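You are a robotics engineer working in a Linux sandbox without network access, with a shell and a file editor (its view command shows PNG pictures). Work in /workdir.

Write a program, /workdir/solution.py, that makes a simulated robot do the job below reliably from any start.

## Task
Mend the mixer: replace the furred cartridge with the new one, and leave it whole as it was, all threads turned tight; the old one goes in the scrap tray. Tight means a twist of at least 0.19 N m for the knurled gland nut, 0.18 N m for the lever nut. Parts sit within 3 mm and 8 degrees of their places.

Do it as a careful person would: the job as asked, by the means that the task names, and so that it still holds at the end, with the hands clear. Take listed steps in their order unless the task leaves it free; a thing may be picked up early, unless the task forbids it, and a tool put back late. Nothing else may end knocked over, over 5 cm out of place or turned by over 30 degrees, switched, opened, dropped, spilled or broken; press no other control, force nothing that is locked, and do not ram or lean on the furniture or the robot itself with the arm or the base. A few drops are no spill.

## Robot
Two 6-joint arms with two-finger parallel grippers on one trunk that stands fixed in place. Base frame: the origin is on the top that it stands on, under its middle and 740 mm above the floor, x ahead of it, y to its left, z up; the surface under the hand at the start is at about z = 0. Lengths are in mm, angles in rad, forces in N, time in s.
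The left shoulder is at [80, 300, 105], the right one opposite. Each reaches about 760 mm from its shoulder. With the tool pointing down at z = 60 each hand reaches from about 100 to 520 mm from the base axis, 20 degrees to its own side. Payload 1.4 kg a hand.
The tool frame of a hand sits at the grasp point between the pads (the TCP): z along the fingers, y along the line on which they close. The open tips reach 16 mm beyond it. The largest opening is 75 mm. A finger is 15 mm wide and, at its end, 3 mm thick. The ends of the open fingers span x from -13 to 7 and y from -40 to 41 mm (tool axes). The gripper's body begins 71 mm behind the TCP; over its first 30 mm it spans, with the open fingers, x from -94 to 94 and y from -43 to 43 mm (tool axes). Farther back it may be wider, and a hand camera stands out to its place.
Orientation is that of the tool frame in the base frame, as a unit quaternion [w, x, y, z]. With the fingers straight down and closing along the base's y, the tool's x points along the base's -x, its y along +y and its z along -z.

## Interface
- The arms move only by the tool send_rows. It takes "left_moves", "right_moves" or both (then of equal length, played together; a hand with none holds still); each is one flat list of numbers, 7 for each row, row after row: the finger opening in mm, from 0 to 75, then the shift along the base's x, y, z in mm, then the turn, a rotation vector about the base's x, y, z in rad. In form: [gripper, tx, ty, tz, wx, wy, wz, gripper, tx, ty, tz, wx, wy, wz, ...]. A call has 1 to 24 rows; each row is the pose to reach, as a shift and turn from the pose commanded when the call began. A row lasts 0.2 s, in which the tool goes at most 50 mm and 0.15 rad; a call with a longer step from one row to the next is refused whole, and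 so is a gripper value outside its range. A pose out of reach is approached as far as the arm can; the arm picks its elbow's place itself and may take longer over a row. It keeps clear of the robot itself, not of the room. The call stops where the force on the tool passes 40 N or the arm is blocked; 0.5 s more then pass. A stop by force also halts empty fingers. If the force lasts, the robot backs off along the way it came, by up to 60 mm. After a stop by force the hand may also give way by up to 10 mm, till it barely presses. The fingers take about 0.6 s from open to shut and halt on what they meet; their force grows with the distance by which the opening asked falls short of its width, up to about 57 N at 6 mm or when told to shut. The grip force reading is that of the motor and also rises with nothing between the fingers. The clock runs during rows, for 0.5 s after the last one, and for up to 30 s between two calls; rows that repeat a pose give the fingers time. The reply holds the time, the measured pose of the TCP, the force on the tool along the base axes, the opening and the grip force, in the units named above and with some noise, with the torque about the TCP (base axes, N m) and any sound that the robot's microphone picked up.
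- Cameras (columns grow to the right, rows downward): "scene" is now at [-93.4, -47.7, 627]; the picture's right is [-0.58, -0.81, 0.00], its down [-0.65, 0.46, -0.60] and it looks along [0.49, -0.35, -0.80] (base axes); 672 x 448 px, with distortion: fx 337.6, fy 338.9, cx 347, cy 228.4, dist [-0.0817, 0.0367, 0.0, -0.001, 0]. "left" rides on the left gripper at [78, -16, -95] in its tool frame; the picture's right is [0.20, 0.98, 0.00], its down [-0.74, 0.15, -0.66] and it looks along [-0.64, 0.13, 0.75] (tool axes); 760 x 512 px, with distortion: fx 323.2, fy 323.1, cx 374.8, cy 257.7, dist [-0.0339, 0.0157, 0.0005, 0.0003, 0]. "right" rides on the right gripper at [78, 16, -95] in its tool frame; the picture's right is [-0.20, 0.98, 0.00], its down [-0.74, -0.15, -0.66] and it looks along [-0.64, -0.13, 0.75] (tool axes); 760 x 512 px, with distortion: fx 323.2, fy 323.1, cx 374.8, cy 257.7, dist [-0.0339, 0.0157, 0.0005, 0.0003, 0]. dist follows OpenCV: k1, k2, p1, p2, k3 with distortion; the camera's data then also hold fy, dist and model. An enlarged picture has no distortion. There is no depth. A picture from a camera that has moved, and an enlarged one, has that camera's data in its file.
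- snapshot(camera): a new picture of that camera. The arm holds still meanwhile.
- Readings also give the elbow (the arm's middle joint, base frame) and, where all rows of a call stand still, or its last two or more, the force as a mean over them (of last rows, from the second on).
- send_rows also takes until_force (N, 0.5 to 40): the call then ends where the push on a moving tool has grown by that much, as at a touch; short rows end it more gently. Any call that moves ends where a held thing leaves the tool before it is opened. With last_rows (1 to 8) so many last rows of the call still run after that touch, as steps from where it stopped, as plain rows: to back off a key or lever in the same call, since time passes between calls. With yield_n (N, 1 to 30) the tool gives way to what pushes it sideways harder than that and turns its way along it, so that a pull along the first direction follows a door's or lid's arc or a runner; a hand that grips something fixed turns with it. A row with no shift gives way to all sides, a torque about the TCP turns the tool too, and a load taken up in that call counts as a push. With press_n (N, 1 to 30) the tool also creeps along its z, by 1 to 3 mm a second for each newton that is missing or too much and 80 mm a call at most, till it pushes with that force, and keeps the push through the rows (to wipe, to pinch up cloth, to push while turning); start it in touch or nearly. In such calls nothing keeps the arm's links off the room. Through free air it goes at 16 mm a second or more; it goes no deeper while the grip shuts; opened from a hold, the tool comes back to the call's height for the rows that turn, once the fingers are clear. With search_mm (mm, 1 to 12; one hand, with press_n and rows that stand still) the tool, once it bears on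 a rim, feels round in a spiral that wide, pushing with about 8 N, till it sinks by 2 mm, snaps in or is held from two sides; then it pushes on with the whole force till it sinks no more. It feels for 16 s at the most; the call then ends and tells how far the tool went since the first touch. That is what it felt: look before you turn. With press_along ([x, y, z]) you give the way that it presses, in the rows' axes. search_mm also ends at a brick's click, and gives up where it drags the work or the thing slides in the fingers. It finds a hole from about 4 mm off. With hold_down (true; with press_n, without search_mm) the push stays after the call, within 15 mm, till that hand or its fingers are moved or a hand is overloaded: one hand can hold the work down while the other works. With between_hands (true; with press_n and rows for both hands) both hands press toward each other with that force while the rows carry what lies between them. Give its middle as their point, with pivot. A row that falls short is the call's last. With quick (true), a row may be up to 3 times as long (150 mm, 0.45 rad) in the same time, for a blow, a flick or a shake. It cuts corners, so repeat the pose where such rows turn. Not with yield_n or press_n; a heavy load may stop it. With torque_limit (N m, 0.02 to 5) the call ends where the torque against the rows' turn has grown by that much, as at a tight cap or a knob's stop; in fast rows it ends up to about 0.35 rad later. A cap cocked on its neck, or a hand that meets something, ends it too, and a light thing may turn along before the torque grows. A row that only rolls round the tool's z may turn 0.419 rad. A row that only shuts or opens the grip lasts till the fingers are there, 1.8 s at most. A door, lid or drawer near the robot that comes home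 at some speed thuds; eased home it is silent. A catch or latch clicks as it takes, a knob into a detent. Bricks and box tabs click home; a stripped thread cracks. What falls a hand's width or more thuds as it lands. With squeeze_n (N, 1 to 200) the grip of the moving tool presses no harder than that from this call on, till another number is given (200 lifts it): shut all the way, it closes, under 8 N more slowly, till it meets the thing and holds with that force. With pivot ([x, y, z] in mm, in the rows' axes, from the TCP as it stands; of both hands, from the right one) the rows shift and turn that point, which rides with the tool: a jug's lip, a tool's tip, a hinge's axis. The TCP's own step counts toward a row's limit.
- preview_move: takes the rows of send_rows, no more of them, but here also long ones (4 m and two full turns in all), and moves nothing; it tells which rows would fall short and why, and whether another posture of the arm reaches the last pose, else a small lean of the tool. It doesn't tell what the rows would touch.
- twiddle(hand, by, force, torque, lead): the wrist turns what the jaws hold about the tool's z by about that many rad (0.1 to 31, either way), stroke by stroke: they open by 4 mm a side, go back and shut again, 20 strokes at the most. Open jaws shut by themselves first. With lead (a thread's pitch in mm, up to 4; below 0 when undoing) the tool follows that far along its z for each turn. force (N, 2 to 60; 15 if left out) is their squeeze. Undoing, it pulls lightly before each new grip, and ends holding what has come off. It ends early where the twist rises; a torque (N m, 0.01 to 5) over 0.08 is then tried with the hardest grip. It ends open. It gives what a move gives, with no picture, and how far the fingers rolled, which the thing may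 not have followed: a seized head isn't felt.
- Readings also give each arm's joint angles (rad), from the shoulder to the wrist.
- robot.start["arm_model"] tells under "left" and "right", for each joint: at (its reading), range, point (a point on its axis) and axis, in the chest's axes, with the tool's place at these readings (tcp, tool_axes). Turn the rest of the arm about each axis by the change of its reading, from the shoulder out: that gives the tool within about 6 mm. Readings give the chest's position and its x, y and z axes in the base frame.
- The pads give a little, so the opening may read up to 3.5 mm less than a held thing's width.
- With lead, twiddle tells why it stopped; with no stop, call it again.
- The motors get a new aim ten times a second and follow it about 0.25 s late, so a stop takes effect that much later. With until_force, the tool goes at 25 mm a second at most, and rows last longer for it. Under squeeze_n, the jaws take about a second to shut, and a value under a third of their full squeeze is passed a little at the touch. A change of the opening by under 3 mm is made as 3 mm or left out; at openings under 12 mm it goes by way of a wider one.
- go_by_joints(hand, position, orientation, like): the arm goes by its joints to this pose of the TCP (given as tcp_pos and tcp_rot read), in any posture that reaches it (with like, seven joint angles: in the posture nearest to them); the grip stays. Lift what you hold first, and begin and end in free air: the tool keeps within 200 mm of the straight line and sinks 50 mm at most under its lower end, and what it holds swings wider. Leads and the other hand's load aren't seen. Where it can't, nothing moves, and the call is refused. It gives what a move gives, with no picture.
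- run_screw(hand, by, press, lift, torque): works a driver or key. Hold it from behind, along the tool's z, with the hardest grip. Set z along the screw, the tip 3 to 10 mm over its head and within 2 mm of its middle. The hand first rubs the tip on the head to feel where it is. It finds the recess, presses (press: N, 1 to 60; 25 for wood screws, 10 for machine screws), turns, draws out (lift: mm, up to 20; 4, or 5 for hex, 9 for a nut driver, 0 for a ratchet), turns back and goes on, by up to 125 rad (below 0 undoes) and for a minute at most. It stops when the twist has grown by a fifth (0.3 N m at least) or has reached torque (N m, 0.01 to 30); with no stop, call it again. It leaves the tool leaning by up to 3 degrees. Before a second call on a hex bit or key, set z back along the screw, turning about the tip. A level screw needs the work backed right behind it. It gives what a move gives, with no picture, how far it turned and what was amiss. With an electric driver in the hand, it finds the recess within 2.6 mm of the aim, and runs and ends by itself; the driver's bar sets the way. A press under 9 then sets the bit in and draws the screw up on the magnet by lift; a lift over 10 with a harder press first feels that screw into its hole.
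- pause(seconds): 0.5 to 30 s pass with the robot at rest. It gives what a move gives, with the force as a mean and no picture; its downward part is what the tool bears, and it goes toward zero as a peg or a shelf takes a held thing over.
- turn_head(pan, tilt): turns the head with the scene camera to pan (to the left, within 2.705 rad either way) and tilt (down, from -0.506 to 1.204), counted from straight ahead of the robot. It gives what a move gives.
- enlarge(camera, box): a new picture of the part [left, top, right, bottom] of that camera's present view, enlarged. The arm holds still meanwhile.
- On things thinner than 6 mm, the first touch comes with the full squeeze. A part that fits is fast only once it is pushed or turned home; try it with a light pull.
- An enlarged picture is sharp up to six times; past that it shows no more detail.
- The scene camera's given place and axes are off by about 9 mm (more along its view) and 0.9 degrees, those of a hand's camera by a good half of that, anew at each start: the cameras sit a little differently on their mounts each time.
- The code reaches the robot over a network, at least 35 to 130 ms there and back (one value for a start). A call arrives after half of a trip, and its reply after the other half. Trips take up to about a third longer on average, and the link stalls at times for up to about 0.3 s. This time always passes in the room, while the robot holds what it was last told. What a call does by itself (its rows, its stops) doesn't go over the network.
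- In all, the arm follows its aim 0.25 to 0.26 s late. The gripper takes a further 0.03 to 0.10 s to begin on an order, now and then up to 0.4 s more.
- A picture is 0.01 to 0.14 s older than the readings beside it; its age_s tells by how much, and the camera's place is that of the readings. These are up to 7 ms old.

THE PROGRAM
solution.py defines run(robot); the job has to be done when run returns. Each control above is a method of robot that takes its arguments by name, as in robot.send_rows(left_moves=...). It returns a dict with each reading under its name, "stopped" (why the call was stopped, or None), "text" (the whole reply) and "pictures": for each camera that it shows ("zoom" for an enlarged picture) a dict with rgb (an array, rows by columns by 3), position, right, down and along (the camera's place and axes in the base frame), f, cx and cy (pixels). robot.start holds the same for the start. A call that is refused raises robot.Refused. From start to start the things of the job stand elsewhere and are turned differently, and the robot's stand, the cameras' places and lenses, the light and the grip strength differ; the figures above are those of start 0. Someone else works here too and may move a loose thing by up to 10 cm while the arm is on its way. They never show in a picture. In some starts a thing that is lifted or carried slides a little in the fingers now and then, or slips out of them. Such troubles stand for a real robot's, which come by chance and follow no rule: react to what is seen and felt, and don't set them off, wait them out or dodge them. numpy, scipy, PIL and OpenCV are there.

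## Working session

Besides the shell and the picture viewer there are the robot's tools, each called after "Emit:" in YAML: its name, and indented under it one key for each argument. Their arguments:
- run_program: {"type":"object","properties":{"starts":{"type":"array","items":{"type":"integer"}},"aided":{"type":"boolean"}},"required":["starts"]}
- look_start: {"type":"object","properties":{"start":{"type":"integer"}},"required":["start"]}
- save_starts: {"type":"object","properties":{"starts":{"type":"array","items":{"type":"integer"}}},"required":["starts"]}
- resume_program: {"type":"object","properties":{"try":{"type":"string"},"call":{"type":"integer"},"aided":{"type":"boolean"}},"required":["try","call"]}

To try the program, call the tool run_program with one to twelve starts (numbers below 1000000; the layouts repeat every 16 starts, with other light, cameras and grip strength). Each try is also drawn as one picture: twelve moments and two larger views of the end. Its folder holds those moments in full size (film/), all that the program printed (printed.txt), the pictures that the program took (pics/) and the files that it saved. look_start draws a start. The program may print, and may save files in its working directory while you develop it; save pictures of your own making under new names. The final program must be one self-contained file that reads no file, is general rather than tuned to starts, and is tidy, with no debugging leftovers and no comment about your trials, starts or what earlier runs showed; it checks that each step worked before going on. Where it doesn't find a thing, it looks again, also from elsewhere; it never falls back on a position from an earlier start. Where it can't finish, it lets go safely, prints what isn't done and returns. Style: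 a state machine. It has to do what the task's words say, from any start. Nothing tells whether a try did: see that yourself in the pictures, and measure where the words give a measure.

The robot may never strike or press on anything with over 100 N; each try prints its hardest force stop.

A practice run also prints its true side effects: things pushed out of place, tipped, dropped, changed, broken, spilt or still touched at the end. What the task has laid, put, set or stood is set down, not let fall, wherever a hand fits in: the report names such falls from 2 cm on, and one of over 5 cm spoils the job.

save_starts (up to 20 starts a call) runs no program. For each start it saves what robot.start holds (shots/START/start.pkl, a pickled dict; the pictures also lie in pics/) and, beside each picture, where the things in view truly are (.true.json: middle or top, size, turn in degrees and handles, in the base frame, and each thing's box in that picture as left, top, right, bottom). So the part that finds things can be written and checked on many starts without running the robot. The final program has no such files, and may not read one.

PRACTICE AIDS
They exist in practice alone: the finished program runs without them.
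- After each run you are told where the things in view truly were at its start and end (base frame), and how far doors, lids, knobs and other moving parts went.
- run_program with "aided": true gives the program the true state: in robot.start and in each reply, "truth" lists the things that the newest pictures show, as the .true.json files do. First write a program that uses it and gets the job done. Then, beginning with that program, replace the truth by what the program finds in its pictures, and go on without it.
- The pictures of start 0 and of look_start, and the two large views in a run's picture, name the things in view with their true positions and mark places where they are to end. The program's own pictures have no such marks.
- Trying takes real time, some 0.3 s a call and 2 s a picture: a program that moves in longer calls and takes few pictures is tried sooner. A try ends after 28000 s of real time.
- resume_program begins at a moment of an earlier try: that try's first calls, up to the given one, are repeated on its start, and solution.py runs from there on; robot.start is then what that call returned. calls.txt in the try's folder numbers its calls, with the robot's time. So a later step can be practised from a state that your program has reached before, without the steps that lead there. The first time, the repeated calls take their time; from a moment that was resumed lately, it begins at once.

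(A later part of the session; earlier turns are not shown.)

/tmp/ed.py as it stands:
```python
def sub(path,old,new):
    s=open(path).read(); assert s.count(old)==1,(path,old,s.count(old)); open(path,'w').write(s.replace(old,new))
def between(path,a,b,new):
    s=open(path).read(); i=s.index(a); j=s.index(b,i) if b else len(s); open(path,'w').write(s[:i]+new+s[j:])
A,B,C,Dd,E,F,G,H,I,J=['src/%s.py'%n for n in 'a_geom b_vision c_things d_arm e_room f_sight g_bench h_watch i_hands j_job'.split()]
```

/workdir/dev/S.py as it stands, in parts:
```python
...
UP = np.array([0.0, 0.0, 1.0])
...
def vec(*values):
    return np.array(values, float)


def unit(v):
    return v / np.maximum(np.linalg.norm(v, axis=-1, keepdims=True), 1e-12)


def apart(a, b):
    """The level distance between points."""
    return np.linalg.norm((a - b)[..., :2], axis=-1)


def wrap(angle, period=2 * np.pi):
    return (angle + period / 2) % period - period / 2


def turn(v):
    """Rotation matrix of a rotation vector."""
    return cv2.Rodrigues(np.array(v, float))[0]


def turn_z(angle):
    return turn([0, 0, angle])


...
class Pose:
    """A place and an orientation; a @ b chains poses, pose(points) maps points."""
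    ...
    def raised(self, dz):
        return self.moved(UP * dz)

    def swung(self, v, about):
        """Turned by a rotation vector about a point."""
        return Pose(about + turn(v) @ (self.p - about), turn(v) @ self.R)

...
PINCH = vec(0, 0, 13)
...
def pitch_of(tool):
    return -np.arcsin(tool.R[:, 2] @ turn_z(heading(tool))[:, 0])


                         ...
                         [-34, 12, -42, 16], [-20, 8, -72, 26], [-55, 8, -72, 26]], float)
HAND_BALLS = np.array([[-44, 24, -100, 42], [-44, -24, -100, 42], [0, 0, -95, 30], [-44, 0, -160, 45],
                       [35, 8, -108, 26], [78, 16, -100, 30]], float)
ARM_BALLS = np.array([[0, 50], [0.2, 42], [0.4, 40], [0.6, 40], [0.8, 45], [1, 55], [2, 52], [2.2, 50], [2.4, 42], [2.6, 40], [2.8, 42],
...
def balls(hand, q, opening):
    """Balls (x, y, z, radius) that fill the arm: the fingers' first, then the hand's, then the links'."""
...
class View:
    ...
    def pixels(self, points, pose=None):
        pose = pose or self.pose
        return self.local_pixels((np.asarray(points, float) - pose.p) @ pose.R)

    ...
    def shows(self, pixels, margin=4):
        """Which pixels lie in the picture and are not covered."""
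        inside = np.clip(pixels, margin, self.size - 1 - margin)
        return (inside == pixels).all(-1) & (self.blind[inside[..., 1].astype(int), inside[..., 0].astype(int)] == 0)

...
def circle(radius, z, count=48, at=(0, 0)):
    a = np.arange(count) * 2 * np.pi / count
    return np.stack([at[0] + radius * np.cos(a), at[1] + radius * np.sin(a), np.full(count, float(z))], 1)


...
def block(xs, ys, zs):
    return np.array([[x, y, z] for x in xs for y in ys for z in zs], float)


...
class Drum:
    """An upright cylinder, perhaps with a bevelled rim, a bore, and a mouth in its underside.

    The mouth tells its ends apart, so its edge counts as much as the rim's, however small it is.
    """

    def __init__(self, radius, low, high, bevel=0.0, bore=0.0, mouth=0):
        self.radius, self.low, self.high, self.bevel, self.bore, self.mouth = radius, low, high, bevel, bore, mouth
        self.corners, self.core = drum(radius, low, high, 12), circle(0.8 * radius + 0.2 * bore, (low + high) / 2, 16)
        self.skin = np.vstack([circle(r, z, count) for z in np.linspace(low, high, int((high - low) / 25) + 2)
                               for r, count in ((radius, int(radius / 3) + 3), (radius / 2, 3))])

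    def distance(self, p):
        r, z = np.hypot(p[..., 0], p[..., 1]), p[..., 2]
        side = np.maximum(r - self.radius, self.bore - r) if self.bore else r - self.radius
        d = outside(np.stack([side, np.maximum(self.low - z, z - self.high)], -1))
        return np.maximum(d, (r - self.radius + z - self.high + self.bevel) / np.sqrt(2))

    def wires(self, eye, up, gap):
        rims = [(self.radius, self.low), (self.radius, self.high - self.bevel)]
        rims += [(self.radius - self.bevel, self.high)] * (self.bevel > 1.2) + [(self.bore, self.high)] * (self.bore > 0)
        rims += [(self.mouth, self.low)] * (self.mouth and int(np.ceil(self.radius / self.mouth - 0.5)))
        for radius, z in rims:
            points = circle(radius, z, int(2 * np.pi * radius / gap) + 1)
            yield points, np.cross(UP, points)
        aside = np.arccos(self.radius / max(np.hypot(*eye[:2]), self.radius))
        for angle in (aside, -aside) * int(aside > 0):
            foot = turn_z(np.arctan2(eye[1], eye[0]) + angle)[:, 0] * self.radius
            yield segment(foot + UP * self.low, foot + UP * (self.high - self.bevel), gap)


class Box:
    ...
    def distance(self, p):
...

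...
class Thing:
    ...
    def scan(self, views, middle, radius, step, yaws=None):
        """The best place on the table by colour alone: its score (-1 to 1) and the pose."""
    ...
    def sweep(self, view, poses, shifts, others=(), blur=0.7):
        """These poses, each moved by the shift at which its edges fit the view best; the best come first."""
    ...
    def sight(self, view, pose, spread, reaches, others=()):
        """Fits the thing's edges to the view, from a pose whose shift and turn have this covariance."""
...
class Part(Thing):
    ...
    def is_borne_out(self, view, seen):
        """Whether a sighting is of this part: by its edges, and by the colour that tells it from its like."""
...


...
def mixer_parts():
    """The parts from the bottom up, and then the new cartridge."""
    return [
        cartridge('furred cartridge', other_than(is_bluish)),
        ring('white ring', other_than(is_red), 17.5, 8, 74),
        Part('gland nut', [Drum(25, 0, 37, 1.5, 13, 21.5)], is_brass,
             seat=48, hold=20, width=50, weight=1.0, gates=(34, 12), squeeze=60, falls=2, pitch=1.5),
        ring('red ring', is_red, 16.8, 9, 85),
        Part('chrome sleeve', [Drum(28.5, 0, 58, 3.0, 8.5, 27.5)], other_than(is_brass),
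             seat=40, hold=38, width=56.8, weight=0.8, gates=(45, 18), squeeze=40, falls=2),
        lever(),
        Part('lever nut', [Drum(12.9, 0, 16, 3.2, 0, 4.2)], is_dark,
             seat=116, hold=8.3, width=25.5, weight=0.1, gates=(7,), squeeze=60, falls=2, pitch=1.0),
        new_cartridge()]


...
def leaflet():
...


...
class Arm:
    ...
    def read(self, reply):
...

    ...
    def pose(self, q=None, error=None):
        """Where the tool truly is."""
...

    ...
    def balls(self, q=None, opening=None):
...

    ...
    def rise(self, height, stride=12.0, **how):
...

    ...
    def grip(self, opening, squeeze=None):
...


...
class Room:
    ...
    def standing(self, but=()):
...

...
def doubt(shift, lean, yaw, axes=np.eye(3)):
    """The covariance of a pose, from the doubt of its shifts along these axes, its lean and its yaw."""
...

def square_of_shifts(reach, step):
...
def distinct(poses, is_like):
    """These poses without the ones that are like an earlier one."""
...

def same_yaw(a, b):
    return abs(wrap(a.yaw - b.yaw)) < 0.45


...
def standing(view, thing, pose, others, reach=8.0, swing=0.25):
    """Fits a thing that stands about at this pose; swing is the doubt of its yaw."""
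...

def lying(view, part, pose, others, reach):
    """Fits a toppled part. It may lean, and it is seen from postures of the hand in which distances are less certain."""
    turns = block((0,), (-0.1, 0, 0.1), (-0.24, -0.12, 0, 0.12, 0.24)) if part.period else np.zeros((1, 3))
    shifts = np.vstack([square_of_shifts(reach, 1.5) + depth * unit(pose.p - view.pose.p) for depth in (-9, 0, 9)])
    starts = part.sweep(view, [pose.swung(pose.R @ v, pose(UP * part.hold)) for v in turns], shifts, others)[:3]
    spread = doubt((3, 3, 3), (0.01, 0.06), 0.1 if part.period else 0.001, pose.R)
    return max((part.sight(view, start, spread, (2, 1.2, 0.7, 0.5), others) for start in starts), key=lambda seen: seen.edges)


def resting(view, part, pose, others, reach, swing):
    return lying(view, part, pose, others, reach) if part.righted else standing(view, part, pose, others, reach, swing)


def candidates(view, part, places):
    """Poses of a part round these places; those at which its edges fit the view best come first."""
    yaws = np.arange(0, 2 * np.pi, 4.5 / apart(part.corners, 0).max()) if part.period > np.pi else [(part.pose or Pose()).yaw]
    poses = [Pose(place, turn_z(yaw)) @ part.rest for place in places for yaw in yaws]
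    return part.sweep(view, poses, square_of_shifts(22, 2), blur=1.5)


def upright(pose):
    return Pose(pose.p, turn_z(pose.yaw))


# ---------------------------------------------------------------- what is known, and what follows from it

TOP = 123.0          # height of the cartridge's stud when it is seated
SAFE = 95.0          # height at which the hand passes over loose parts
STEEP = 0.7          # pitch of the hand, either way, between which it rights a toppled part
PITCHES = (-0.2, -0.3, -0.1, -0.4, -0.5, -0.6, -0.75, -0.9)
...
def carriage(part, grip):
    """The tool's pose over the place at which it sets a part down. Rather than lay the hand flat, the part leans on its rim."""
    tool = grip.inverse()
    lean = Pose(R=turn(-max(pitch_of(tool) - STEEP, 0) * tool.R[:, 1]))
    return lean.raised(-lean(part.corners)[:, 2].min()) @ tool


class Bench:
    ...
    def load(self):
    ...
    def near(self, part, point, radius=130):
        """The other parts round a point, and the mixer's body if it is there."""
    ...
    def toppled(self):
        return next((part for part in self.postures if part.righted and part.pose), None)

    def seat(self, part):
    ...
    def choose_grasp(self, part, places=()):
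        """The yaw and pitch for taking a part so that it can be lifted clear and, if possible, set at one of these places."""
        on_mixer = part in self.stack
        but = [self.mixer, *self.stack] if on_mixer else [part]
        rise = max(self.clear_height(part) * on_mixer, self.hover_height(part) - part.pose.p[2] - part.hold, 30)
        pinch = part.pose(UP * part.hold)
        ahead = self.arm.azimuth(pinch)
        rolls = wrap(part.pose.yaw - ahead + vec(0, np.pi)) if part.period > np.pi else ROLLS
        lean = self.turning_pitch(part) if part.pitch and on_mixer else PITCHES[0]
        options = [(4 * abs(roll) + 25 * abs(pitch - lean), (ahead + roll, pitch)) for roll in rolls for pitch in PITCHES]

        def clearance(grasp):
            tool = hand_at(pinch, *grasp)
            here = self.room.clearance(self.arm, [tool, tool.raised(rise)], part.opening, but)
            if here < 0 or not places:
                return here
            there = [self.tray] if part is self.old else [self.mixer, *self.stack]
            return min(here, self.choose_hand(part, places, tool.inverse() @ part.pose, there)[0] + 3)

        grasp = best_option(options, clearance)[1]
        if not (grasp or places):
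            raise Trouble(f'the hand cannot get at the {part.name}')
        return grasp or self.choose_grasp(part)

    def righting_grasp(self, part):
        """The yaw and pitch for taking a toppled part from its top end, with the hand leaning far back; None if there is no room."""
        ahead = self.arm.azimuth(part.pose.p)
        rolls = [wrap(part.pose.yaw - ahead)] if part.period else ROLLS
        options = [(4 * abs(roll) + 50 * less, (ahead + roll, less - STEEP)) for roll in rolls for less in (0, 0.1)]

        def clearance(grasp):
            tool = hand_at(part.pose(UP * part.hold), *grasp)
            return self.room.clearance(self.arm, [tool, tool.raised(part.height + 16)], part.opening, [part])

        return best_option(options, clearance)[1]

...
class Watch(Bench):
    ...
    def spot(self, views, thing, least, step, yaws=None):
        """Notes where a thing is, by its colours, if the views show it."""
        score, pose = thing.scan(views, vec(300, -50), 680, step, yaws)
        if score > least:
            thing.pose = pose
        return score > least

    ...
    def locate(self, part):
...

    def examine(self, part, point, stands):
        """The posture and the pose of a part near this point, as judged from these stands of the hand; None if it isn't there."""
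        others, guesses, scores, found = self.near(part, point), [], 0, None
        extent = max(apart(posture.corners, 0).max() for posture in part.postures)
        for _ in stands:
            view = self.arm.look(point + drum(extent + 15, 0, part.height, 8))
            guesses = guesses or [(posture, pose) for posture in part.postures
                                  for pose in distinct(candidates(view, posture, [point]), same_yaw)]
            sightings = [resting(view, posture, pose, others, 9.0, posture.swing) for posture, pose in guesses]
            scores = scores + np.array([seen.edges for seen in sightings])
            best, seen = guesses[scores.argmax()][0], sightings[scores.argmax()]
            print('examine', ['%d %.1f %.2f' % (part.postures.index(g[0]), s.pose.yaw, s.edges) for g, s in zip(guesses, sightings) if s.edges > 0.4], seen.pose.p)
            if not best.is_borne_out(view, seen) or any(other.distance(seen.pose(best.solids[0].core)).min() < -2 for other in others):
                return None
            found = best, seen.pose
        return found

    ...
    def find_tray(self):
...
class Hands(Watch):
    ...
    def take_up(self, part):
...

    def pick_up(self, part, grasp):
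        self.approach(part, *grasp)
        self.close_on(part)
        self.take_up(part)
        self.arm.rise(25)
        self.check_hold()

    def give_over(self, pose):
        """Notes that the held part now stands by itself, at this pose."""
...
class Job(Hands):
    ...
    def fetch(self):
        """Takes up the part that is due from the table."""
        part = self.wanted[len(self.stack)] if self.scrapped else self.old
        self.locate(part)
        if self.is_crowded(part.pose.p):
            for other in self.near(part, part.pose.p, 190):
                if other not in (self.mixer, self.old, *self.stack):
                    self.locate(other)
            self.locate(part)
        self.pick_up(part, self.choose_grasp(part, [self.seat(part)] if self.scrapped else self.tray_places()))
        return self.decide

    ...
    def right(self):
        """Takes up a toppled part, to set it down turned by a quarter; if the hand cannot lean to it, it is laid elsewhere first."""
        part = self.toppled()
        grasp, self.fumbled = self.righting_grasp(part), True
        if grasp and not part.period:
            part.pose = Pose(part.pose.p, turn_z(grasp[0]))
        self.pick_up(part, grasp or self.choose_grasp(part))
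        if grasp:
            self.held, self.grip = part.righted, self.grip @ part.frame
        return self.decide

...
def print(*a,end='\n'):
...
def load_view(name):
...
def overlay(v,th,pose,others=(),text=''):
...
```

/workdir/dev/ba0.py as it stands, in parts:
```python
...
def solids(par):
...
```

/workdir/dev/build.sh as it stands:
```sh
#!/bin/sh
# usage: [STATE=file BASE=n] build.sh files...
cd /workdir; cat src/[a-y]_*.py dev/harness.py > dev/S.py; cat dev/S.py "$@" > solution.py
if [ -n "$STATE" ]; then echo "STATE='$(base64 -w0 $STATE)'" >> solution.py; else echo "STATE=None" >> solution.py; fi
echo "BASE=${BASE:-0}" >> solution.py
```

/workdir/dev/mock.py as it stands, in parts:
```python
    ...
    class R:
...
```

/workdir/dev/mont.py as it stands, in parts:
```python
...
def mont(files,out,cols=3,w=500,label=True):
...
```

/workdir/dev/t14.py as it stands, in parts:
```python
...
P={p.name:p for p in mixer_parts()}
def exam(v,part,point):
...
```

View /tmp/m.jpg

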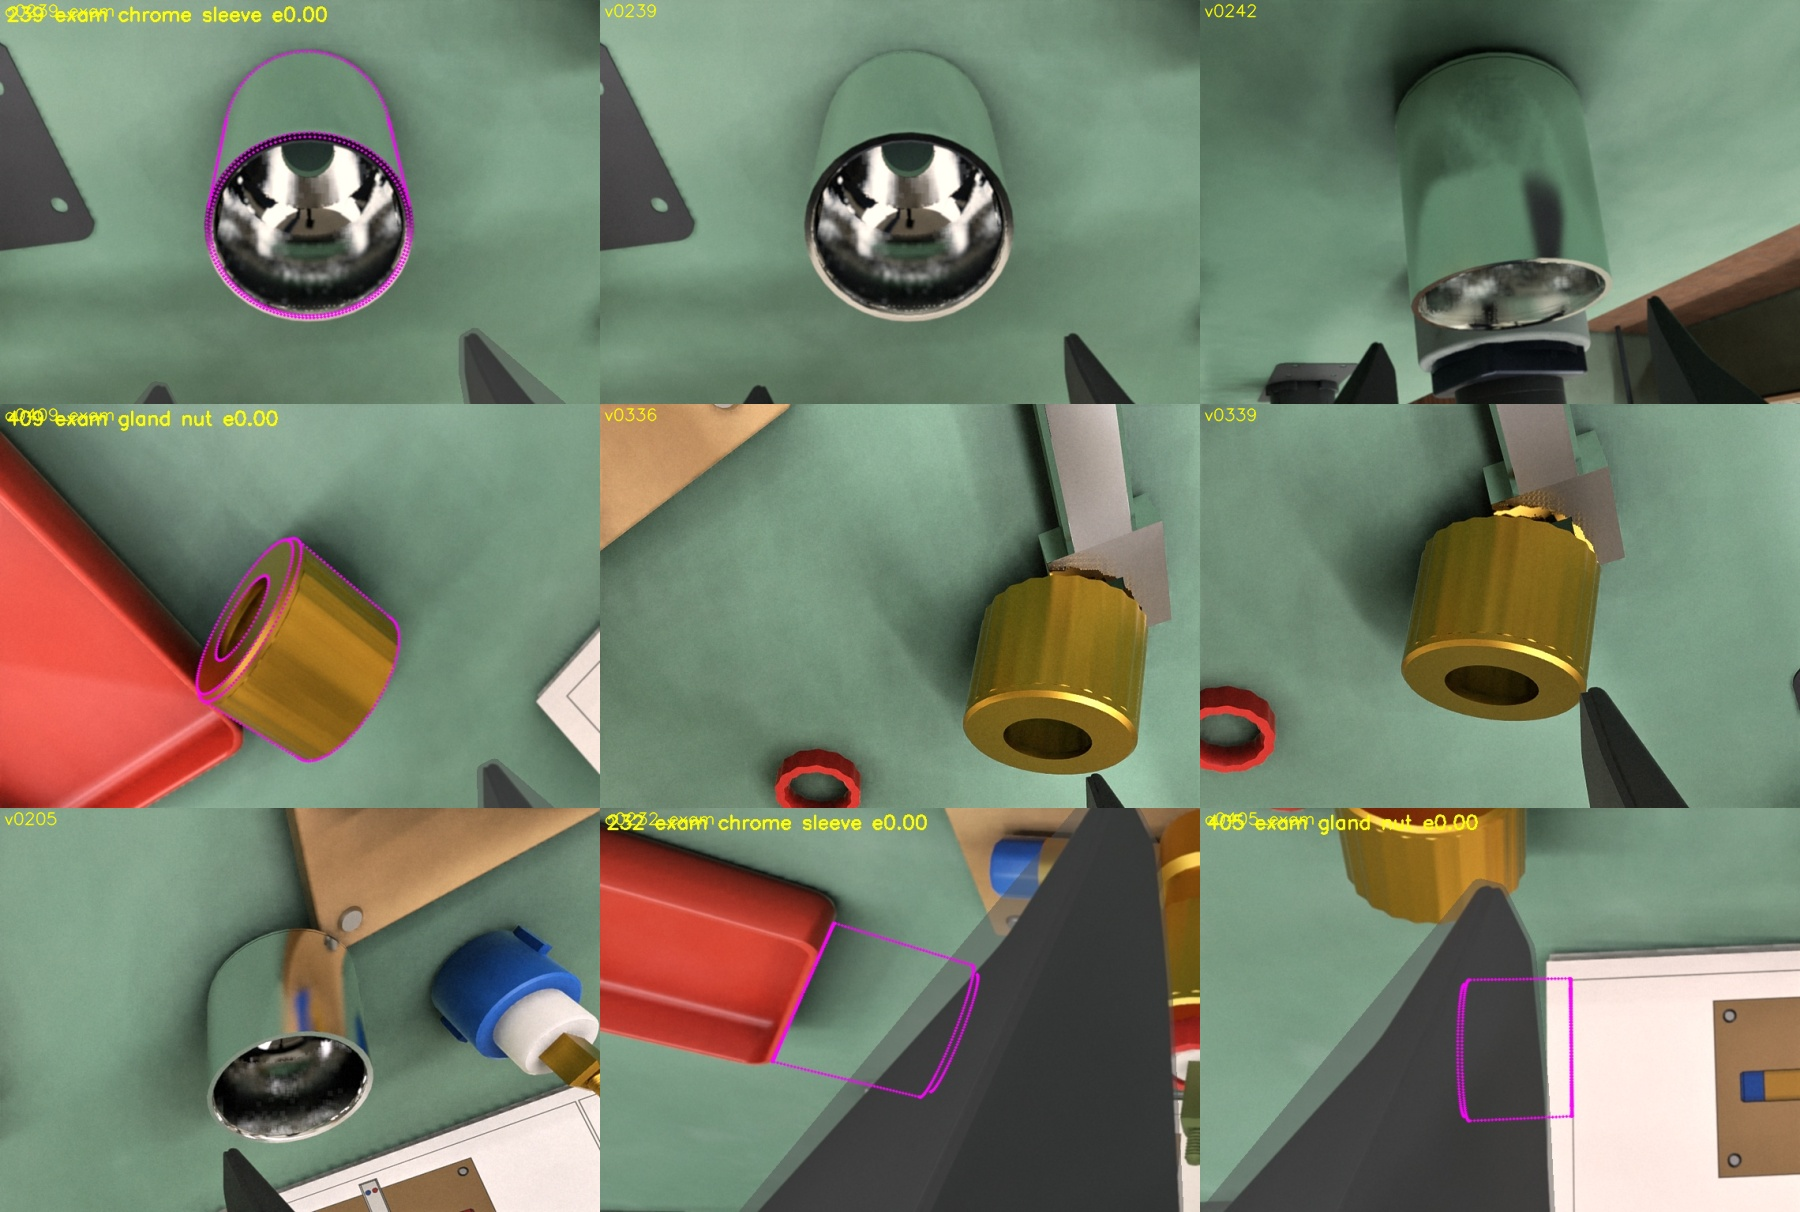

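```bash
cd /workdir && cat dev/mv.py; python3 dev/mv.py 028 | cut -c1-220; cat > dev/t17.py <<'E'
import sys; sys.path.insert(0,'dev')
from S import *
import builtins; print=builtins.print
run=sys.argv[1]; hand=sys.argv[2]
log=pickle.load(open('runs/%s/log.pkl'%run,'rb')); L=leaflet(); last=None
for n,name,kw,d,st in log:
    t=d.get('truth')
    if t:
        for x in (t['things'] if isinstance(t,dict) else t):
            if x['name']=='leaflet' and 'centre' in x:
                if last!=x['centre']: print(n,'leaflet',x['centre'],x['yaw'],x.get('size')); last=x['centre']
                L.pose=Pose(x['centre'][:2]+[0],turn_z(np.radians(x['yaw']+90)))@Pose([-96.5,0,0])
    if L.pose and hand+'_joint angles' in d:
        q=np.array(d[hand+'_joint angles'])[[0,1,3,4,5,6]]; b=balls(hand,q,d[hand+'_gripper_width']); g=L.distance(b[:,:3])-b[:,3]
        if g.min()<float(sys.argv[3]): print(n,name,st[2:5],'gap %.0f ball %d'%(g.min(),g.argmin()),b[g.argmin()], 'leant' in d['text'])
E
python3 dev/t17.py 031_start144 right 12; python3 dev/t17.py 031_start154 right 12;  python3 dev/t17.py 031_start147 right 12
```

```text
import pickle,numpy as np,sys,glob
for run in sorted(glob.glob('runs/%s_start*'%sys.argv[1])):
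    try: L=pickle.load(open(run+'/log.pkl','rb'))
    except Exception: continue
    last={}; hand='right'; tcp={}
    for n,name,kw,d,st in L:
        for h in 'left','right':
            if h+'_moves' in kw: hand=h
        if hand+'_tcp_pos' in d: tcp[n]=(np.array(d[hand+'_tcp_pos']),d[hand+'_gripper_width'])
        t=d.get('truth'); t=t['things'] if isinstance(t,dict) else t
        for x in t or []:
            if 'centre' not in x: continue
            c=np.array(x['centre'],float)
            if x['name'] in last:
                m,p,y=last[x['name']]
                near=min([np.linalg.norm(tcp[k][0]-p) for k in tcp if m<=k<=n] or [999])
                if np.linalg.norm(c-p)>6 and abs(c[2]-p[2])<2 and c[2]<55 and near>45: print(run[5:],x['name'],'calls',m,n,p,'->',c,'yaw',y,x['yaw'],'hand dist',[int(np.linalg.norm(tcp[k][0]-p)) for k in tcp if m<=k<=n][-8:],st[1:5])
            last[x['name']]=(n,c,x['yaw'])
028_start120 knurled gland nut calls 278 279 [ 265. -206.   19.] -> [ 270. -215.   19.] yaw -17.0 -37.0 hand dist [136] ['send', 'follow', 'travel', 'park']
028_start120 pressure ring calls 285 286 [ 389. -275.   18.] -> [ 393. -286.   17.] yaw -72.0 -71.0 hand dist [108, 108] ['send', 'bear', 'recover', 'new']
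028_start120 furred cartridge calls 285 286 [ 388. -275.   17.] -> [ 391. -287.   17.] yaw -70.0 -71.0 hand dist [107, 107] ['send', 'bear', 'recover', 'new']
028_start122 lever nut calls 80 81 [193.  15.  13.] -> [198.  33.  13.] yaw -99.0 80.0 hand dist [106, 105] ['send', 'bear', 'recover', 'new']
0 leaflet [544.0, -32.0, 133.0] -84.0 [420.0, 193.0, 265.0]
95 leaflet [548.0, -32.0, 133.0] -84.0 [420.0, 193.0, 265.0]
97 leaflet [549.0, -32.0, 133.0] -84.0 [420.0, 193.0, 265.0]
135 leaflet [552.0, -31.0, 133.0] -83.0 [420.0, 193.0, 265.0]
138 leaflet [553.0, -31.0, 133.0] -83.0 [420.0, 193.0, 265.0]
0 leaflet [532.0, -68.0, 133.0] -98.0 [420.0, 193.0, 265.0]
74 leaflet [535.0, -68.0, 133.0] -97.0 [420.0, 193.0, 265.0]
75 send_rows ['grip', 'new', 'drop'] gap 11 ball 7 [ 448.99 -183.24  128.62   26.  ] False
76 leaflet [535.0, -69.0, 133.0] -97.0 [420.0, 193.0, 265.0]
76 send_rows ['bear', 'drop', 'park'] gap 11 ball 7 [ 449.48 -182.36  129.19   26.  ] False
0 leaflet [616.0, -116.0, 133.0] -91.0 [420.0, 193.0, 265.0]
278 leaflet [623.0, -117.0, 133.0] -89.0 [420.0, 193.0, 265.0]
278 send_rows ['follow', 'travel', 'visit'] gap -2 ball 0 [ 585.6  -328.19  115.24    6.  ] False
284 send_rows ['follow', 'travel', 'visit'] gap 10 ball 0 [ 565.61 -260.68  104.57    6.  ] False
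286 send_rows ['follow', 'travel', 'visit'] gap 10 ball 0 [ 567.86 -328.83  106.48    6.  ] False
```

```bash
cd /workdir && python3 dev/t17.py 031_start144 right 45 | head -40; python3 dev/lg.py 031_start144 93 97 | cut -c1-250; python3 dev/lg.py 031_start144 133 138 | cut -c1-250
```

```text
0 leaflet [544.0, -32.0, 133.0] -84.0 [420.0, 193.0, 265.0]
88 send_rows ['follow', 'travel', 'visit'] gap 36 ball 11 [463.52 -40.43 133.04  12.  ] False
90 send_rows ['follow', 'travel', 'visit'] gap 41 ball 7 [467.52  20.44 194.01  26.  ] False
92 send_rows ['follow', 'travel', 'approach'] gap 16 ball 11 [454.03 -38.88  73.14  12.  ] False
94 send_rows ['settle', 'new', 'approach'] gap 18 ball 11 [451.05 -35.1   72.17  12.  ] False
95 leaflet [548.0, -32.0, 133.0] -84.0 [420.0, 193.0, 265.0]
95 send_rows ['follow', 'slide', 'approach'] gap 13 ball 11 [452.32 -36.58  55.84  12.  ] False
97 leaflet [549.0, -32.0, 133.0] -84.0 [420.0, 193.0, 265.0]
97 send_rows ['settle', 'new', 'approach'] gap 15 ball 11 [451.87 -38.07  55.66  12.  ] False
98 send_rows ['settle', 'new', 'approach'] gap 15 ball 11 [451.45 -37.43  55.59  12.  ] False
99 send_rows ['settle', 'new', 'approach'] gap 14 ball 11 [451.59 -37.76  54.78  12.  ] False
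100 send_rows ['grip', 'new', 'close_on'] gap 17 ball 11 [447.14 -27.03  54.4   12.  ] False
101 send_rows ['follow', 'slide', 'rise'] gap 28 ball 11 [446.57 -27.55  76.56  12.  ] False
132 send_rows ['follow', 'slide', 'set_down'] gap 33 ball 16 [ 432.87 -170.02   98.41   42.  ] False
134 send_rows ['follow', 'slide', 'set_down'] gap 22 ball 16 [ 432.14 -171.39   72.42   42.  ] False
135 leaflet [552.0, -31.0, 133.0] -83.0 [420.0, 193.0, 265.0]
135 send_rows ['follow', 'slide', 'set_down'] gap 21 ball 16 [ 435.75 -171.43   67.88   42.  ] True
136 send_rows ['follow', 'slide', 'set_down'] gap 21 ball 16 [ 435.41 -169.47   67.17   42.  ] False
137 send_rows ['bear', 'let_go', 'set_down'] gap 22 ball 16 [ 435.49 -170.27   67.89   42.  ] False
138 leaflet [553.0, -31.0, 133.0] -83.0 [420.0, 193.0, 265.0]
138 send_rows ['grip', 'new', 'let_go'] gap 19 ball 7 [ 441.81 -159.35   40.56   26.  ] False
139 send_rows ['follow', 'slide', 'rise'] gap 28 ball 7 [ 441.43 -159.38   59.75   26.  ] False
232 send_rows ['grip', 'new', 'let_go'] gap 41 ball 7 [ 441.52 -243.7    68.76   26.  ] False
93 enlarge
94 182.5 3 [429.75 -15.34  36.24] yaw 20.7 [19.06 -1.26] F [-0.5  0.4 -0.1] T [ 0.01 -0.01  0.  ] 45.8 settle<approach<pick_up<right<right
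95 184.1 4 [431.84 -16.73  19.1 ] yaw 19.9 [19.74 -1.69] F [-0.5  0.2  3.5] T [-0.07 -0.19  0.02] 45.8 follow<slide<approach<pick_up<right<righ
96 enlarge
97 185.7 3 [430.2  -18.78  19.26] yaw 21.3 [19.2  -1.72] F [-0.6 -1.2 -0.4] T [-0.01 -0.11 -0.06] 45.8 settle<approach<pick_up<right<right
133 enlarge
134 240.5 6 [371.71 -84.6    9.14] yaw -68.1 [-34.61   0.19] F [-0.4 -0.4  1.3] T [-0.07  0.02  0.  ] 24.4 follow<slide<set_down<park<park<run
135 242.1 5 [376.46 -84.25   4.03] yaw -68.3 [-34.57   0.74] F [-4.1 -1.   0.5] T [-0.01 -0.01  0.06] 24.4 follow<slide<set_down<park<park<run
136 243.5 4 [375.22 -82.35   3.05] yaw -68.0 [-34.65   0.76] F [ 0.6 -1.9  7.1] T [-0.8  -0.2   0.14] 24.4 follow<slide<set_down<park<park<run
137 244.4 1 [375.64 -82.56   4.03] yaw -68.0 [-34.55   0.82] F [ 1.  -0.4  1.2] T [-0.27 -0.08  0.  ] 24.4 bear<let_go<set_down<park<park<run
138 245.4 1 [378.79 -81.78   5.05] yaw -68.0 [-34.63   1.61] F [2.2 0.5 2.1] T [-0.26  0.02  0.15] 45.5 grip<let_go<set_down<park<park
```

```bash
cd /workdir && python3 dev/mv.py 031 | grep -i 'tray\|bottle\|new cart' | cut -c1-250; for r in 026 027 028 029; do python3 dev/mv.py $r | grep -i 'tray\|bottle\|new cart\|leaflet' | cut -c1-250; done
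```

```text
031_start147 scrap tray calls 392 393 [ 376. -364.   13.] -> [ 361. -399.   13.] yaw 61.0 62.0 hand dist [145, 147] ['send', 'grip', 'new', 'drop']
```

```bash
cd /workdir && python3 - <<'E'
exec(open('/tmp/ed.py').read())
sub(C,"Drum(28.5, 0, 58, 3.0, 8.5, 27.5)","Drum(28.5, 0, 58, 3.0, 8.5, 26.2)")
sub(C,'''    The mouth tells its ends apart, so its edge counts as much as the rim's, however small it is.
''','''    The openings tell its ends apart, so their edges count as much as a rim's, however small they are.
''')
sub(C,"bevel=0.0, bore=0.0, mouth=0):","bevel=0.0, bore=0.0, mouth=0.0):")
sub(C,'''        rims += [(self.radius - self.bevel, self.high)] * (self.bevel > 1.2) + [(self.bore, self.high)] * (self.bore > 0)
        rims += [(self.mouth, self.low)] * (self.mouth and int(np.ceil(self.radius / self.mouth - 0.5)))
''','''        rims += [(self.radius - self.bevel, self.high)] * (self.bevel > 1.2)
        for radius, z in (self.bore, self.high), (self.mouth, self.low):
            rims += [(radius, z)] * (round(self.radius / radius) if radius else 0)
''')
sub(A,'''HAND_BALLS = np.array([[-44, 24, -100, 42], [-44, -24, -100, 42], [0, 0, -95, 30], [-44, 0, -160, 45],
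                       [35, 8, -108, 26], [78, 16, -100, 30]], float)''','''HAND_BALLS = np.array([[-44, 24, -100, 42], [-44, -24, -100, 42], [-72, 24, -86, 26], [-72, -24, -86, 26], [0, 0, -95, 30],
                       [-44, 0, -160, 45], [35, 8, -108, 26], [78, 16, -100, 30]], float)''')
sub(F,'''def same_yaw(a, b):
    return abs(wrap(a.yaw - b.yaw)) < 0.45
''','''def same_turn(a, b):
    return abs(wrap(a.yaw - b.yaw)) < 0.45 and leans(a) == leans(b)


def leans(pose):
    return pose.R[2, 2] < np.cos(0.12)
''')
between(F,'def lying(','def upright(','''def lying(view, part, pose, others, reach):
    """Fits a part that has toppled or leans. It is seen from postures of the hand in which distances are less certain."""
    turns = block((0,), (-0.1, 0, 0.1), (-0.24, -0.12, 0, 0.12, 0.24)) if part.period else square_of_shifts(0.09, 0.09)
    shifts = np.vstack([square_of_shifts(reach, 1.5) + depth * unit(pose.p - view.pose.p) for depth in (-9, 0, 9)])
    starts = part.sweep(view, [pose.swung(pose.R @ v, pose(UP * part.hold)) for v in turns], shifts, others)[:3]
    spread = doubt((3, 3, 3), (0.01 if part.period else 0.06, 0.06), 0.1 if part.period else 0.001, pose.R)
    return max((part.sight(view, start, spread, (2, 1.2, 0.7, 0.5), others) for start in starts), key=lambda seen: seen.edges)


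def resting(view, part, pose, others, reach, swing):
    return lying(view, part, pose, others, reach) if part.righted or leans(pose) else standing(view, part, pose, others, reach, swing)


def on_rim(part, tilt):
    """The pose of a part that is tilted by this rotation vector and touches the table at its lowest point."""
    tilted = Pose(R=turn(tilt))
    return tilted.raised(-tilted(part.corners)[:, 2].min())


def candidates(view, part, places):
    """Poses of a part round these places; those at which its edges fit the view best come first."""
    yaws = np.arange(0, 2 * np.pi, 4.5 / apart(part.corners, 0).max()) if part.period > np.pi else [(part.pose or Pose()).yaw]
    rests = [part.rest] + [on_rim(part, tilt) for tilt in np.vstack([circle(0.2, 0, 7), circle(0.4, 0, 13)]) if not part.period]
    poses = [Pose(place, turn_z(yaw)) @ rest for place in places for yaw in yaws for rest in rests]
    return part.sweep(view, poses, square_of_shifts(22, 2), blur=1.5)


''')
sub(G,'''    lean = Pose(R=turn(-max(pitch_of(tool) - STEEP, 0) * tool.R[:, 1]))
    return lean.raised(-lean(part.corners)[:, 2].min()) @ tool
''','''    return on_rim(part, -max(pitch_of(tool) - STEEP, 0) * tool.R[:, 1]) @ tool
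''')
sub(G,'''        return next((part for part in self.postures if part.righted and part.pose), None)
''','''        return next((part for part in self.postures if part.pose and (part.righted or leans(part.pose))), None)
''')
sub(G,'''        options = [(4 * abs(roll) + 25 * abs(pitch - lean), (ahead + roll, pitch)) for roll in rolls for pitch in PITCHES]
''','''        options = [(4 * abs(roll) + 25 * abs(pitch - lean) + 60 * abs(turn_z(ahead + roll)[:, 1] @ part.pose.R[:, 2]), (ahead + roll, pitch))
                   for roll in rolls for pitch in PITCHES]
''')
sub(G,'''        """The yaw and pitch for taking a toppled part from its top end, with the hand leaning far back; None if there is no room."""
''','''        """The yaw and pitch for taking a toppled part from its top end, with the hand leaning far back; None if that can't be done."""
        if leans(part.pose) and not part.period:
            return None
''')
sub(H,"score, pose = thing.scan(views, vec(300, -50), 680, step, yaws)","score, pose = thing.scan(views, vec(260, -80), 740, step, yaws)")
sub(H,"distinct(candidates(view, posture, [point]), same_yaw)]","distinct(candidates(view, posture, [point]), same_turn)]")
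sub(H,'''            if not best.is_borne_out(view, seen) or any(other.distance(seen.pose(best.solids[0].core)).min() < -2 for other in others):
                return None
''','''            core = seen.pose(best.solids[0].core)
            in_the_clear = view.shows(view.pixels(core)).mean() > 0.7 and all(other.distance(core).min() > -2 for other in others)
            if not (in_the_clear and best.is_borne_out(view, seen)):
                return None
''')
sub(H,'''    def examine(self, part, point, stands):''','''    def locate_neighbours(self, part):
        """Finds anew the loose things round a part."""
        for other in self.near(part, part.pose.p, 170):
            if other not in (self.mixer, self.old, *self.stack):
                self.locate(other)
        if apart(self.tray.pose.p, part.pose.p) < 170:
            self.find_tray()

    def examine(self, part, point, stands):''')
sub(I,'''        self.take_up(part)
        self.arm.rise(25)
''','''        self.take_up(part)
        axis = self.grip.R[:, 2]
        self.grip = self.grip.swung(axis[1] * np.cross([0, 1, 0], axis), PINCH)
        self.arm.rise(25)
''')
sub(I,'''    def pick_up(self, part, grasp):
''','''    def pick_up(self, part, grasp):
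        """Lifts a part off the table; the fingers square it up."""
''')
sub(J,'''            for other in self.near(part, part.pose.p, 190):
                if other not in (self.mixer, self.old, *self.stack):
                    self.locate(other)
''','''            self.locate_neighbours(part)
''')
sub(J,'''        part = self.toppled()
        grasp, self.fumbled''','''        part = self.toppled()
        self.locate_neighbours(part)
        grasp, self.fumbled''')
E
sed -i 's/same_yaw/same_turn/' dev/t14.py
cat src/[a-y]_*.py dev/harness.py > dev/S.py; cat > dev/t15.py <<'E'
import sys; sys.path.insert(0,'dev')
from t14 import *
from mont import mont
ims=[]
for run,n,name,pt in [('028_start118',597,'chrome sleeve',(425,290)),('031_start147',239,'chrome sleeve',(65,-112)),('031_start147',247,'chrome sleeve',(65,-112)),('031_start148',205,'chrome sleeve',(327,-304)),('031_start148',216,'chrome sleeve',(327,-304)),('031_start144',339,'gland nut',(166,110)),('031_start144',347,'gland nut',(166,110)),('031_start147',409,'gland nut',(440,-339)),('031_start145',398,'white ring',(414,247))]:
    f='runs/%s/v%04d'%(run,n)
    while not os.path.exists(f+'.cam'): n+=1; f='runs/%s/v%04d'%(run,n)
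    v=load_view(f); part=P[name]; t=time.time()
    r=exam(v,part,vec(*pt,0)); k=int(np.argmax([x.edges for x in r])); f=part.postures[k]
    print(n,np.array([x.edges for x in r]),r[k].pose.p,'lean %.2f'%np.arccos(r[k].pose.R[2,2]),f.is_borne_out(v,r[k]),'%.1fs'%(time.time()-t))
    ims.append(overlay(v,f,r[k].pose))
mont(ims,'/tmp/m.jpg',3,500)
E
python3 dev/t15.py; python3 dev/mock.py 0 1 2 3 4 10 13 2>&1 | grep -c TROUBLE
```

```text
597 [0.15 0.43 0.19] [428.78 294.27  -1.71] lean 0.01 False 5.9s
239 [0.46 0.39 0.63] [  69.92 -111.56   -0.83] lean 0.02 True 7.0s
247 [0.43 0.3  0.43] [  70.54 -114.65   -0.3 ] lean 0.08 False 6.4s
205 [0.38 0.31 0.49] [ 325.11 -294.91    3.75] lean 0.24 True 7.0s
216 [0.5  0.35 0.81] [ 323.32 -294.53    5.51] lean 0.26 True 7.2s
339 [0.82 0.33 0.67] [155.09 113.65  12.1 ] lean 0.44 True 4.7s
347 [0.71 0.34 0.63] [155.3  112.2   11.09] lean 0.44 True 5.2s
409 [0.26 0.8  0.23] [ 438.86 -344.25   -2.31] lean 0.00 True 4.8s
399 [0.24 0.59] [404.36 241.58  -6.91] lean 0.00 True 3.0s
0
```

View /tmp/m.jpg

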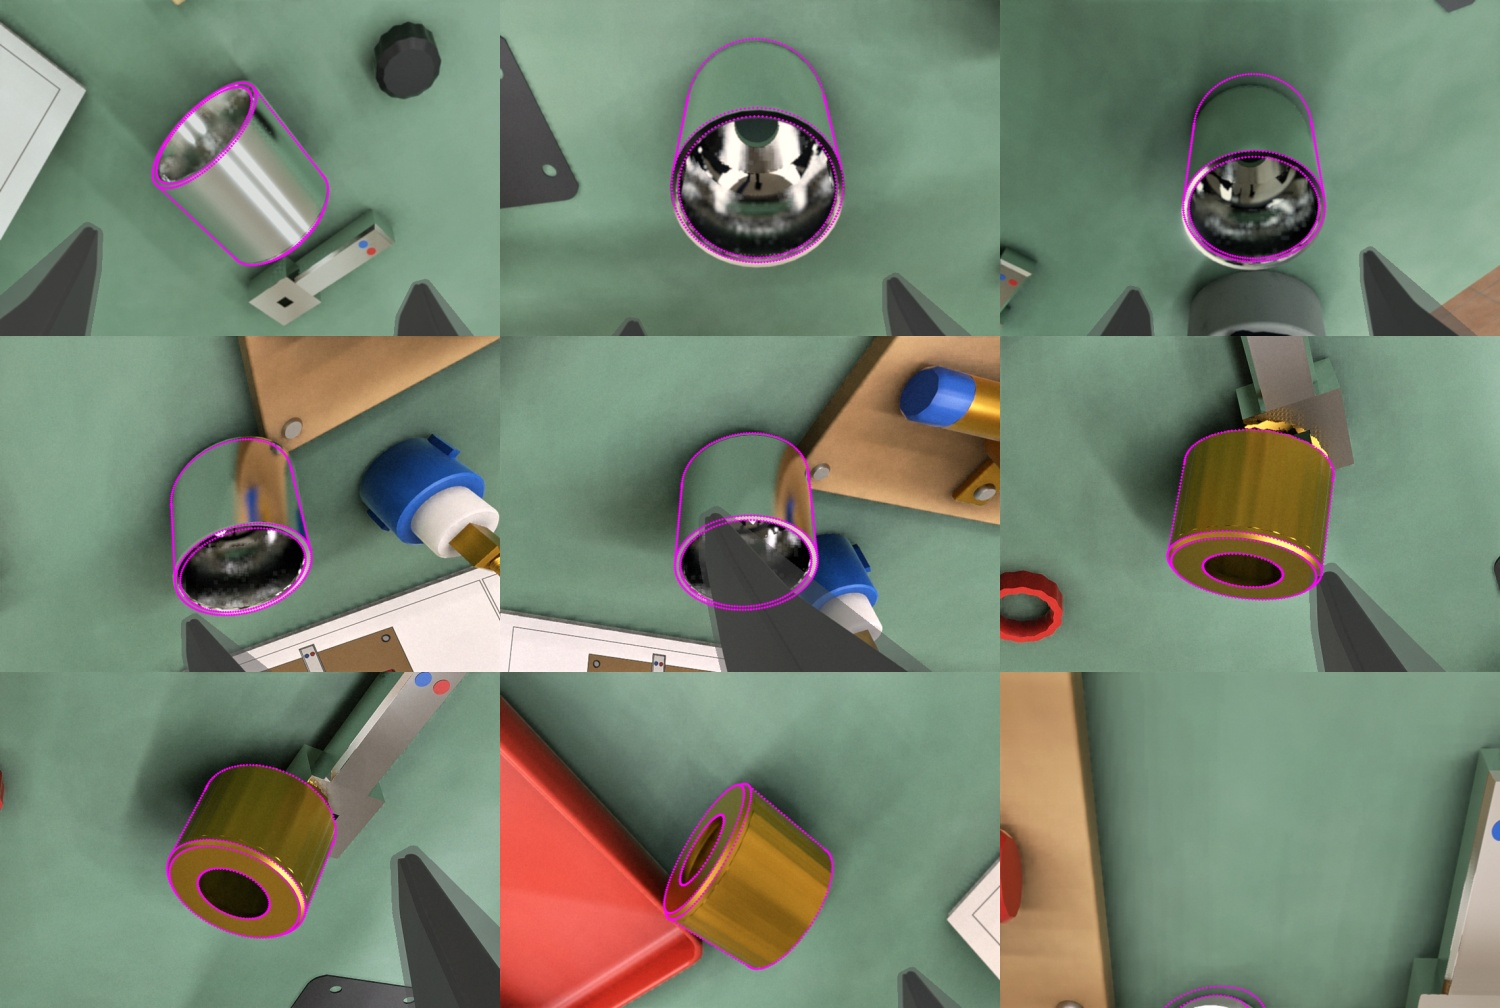

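```bash
cd /workdir && rm -rf dev/src_v5a && cp -r src dev/src_v5 && dev/build.sh dev/w.py && python3 -c "import ast;ast.parse(open('solution.py').read())"
```

```text
(no output)
```

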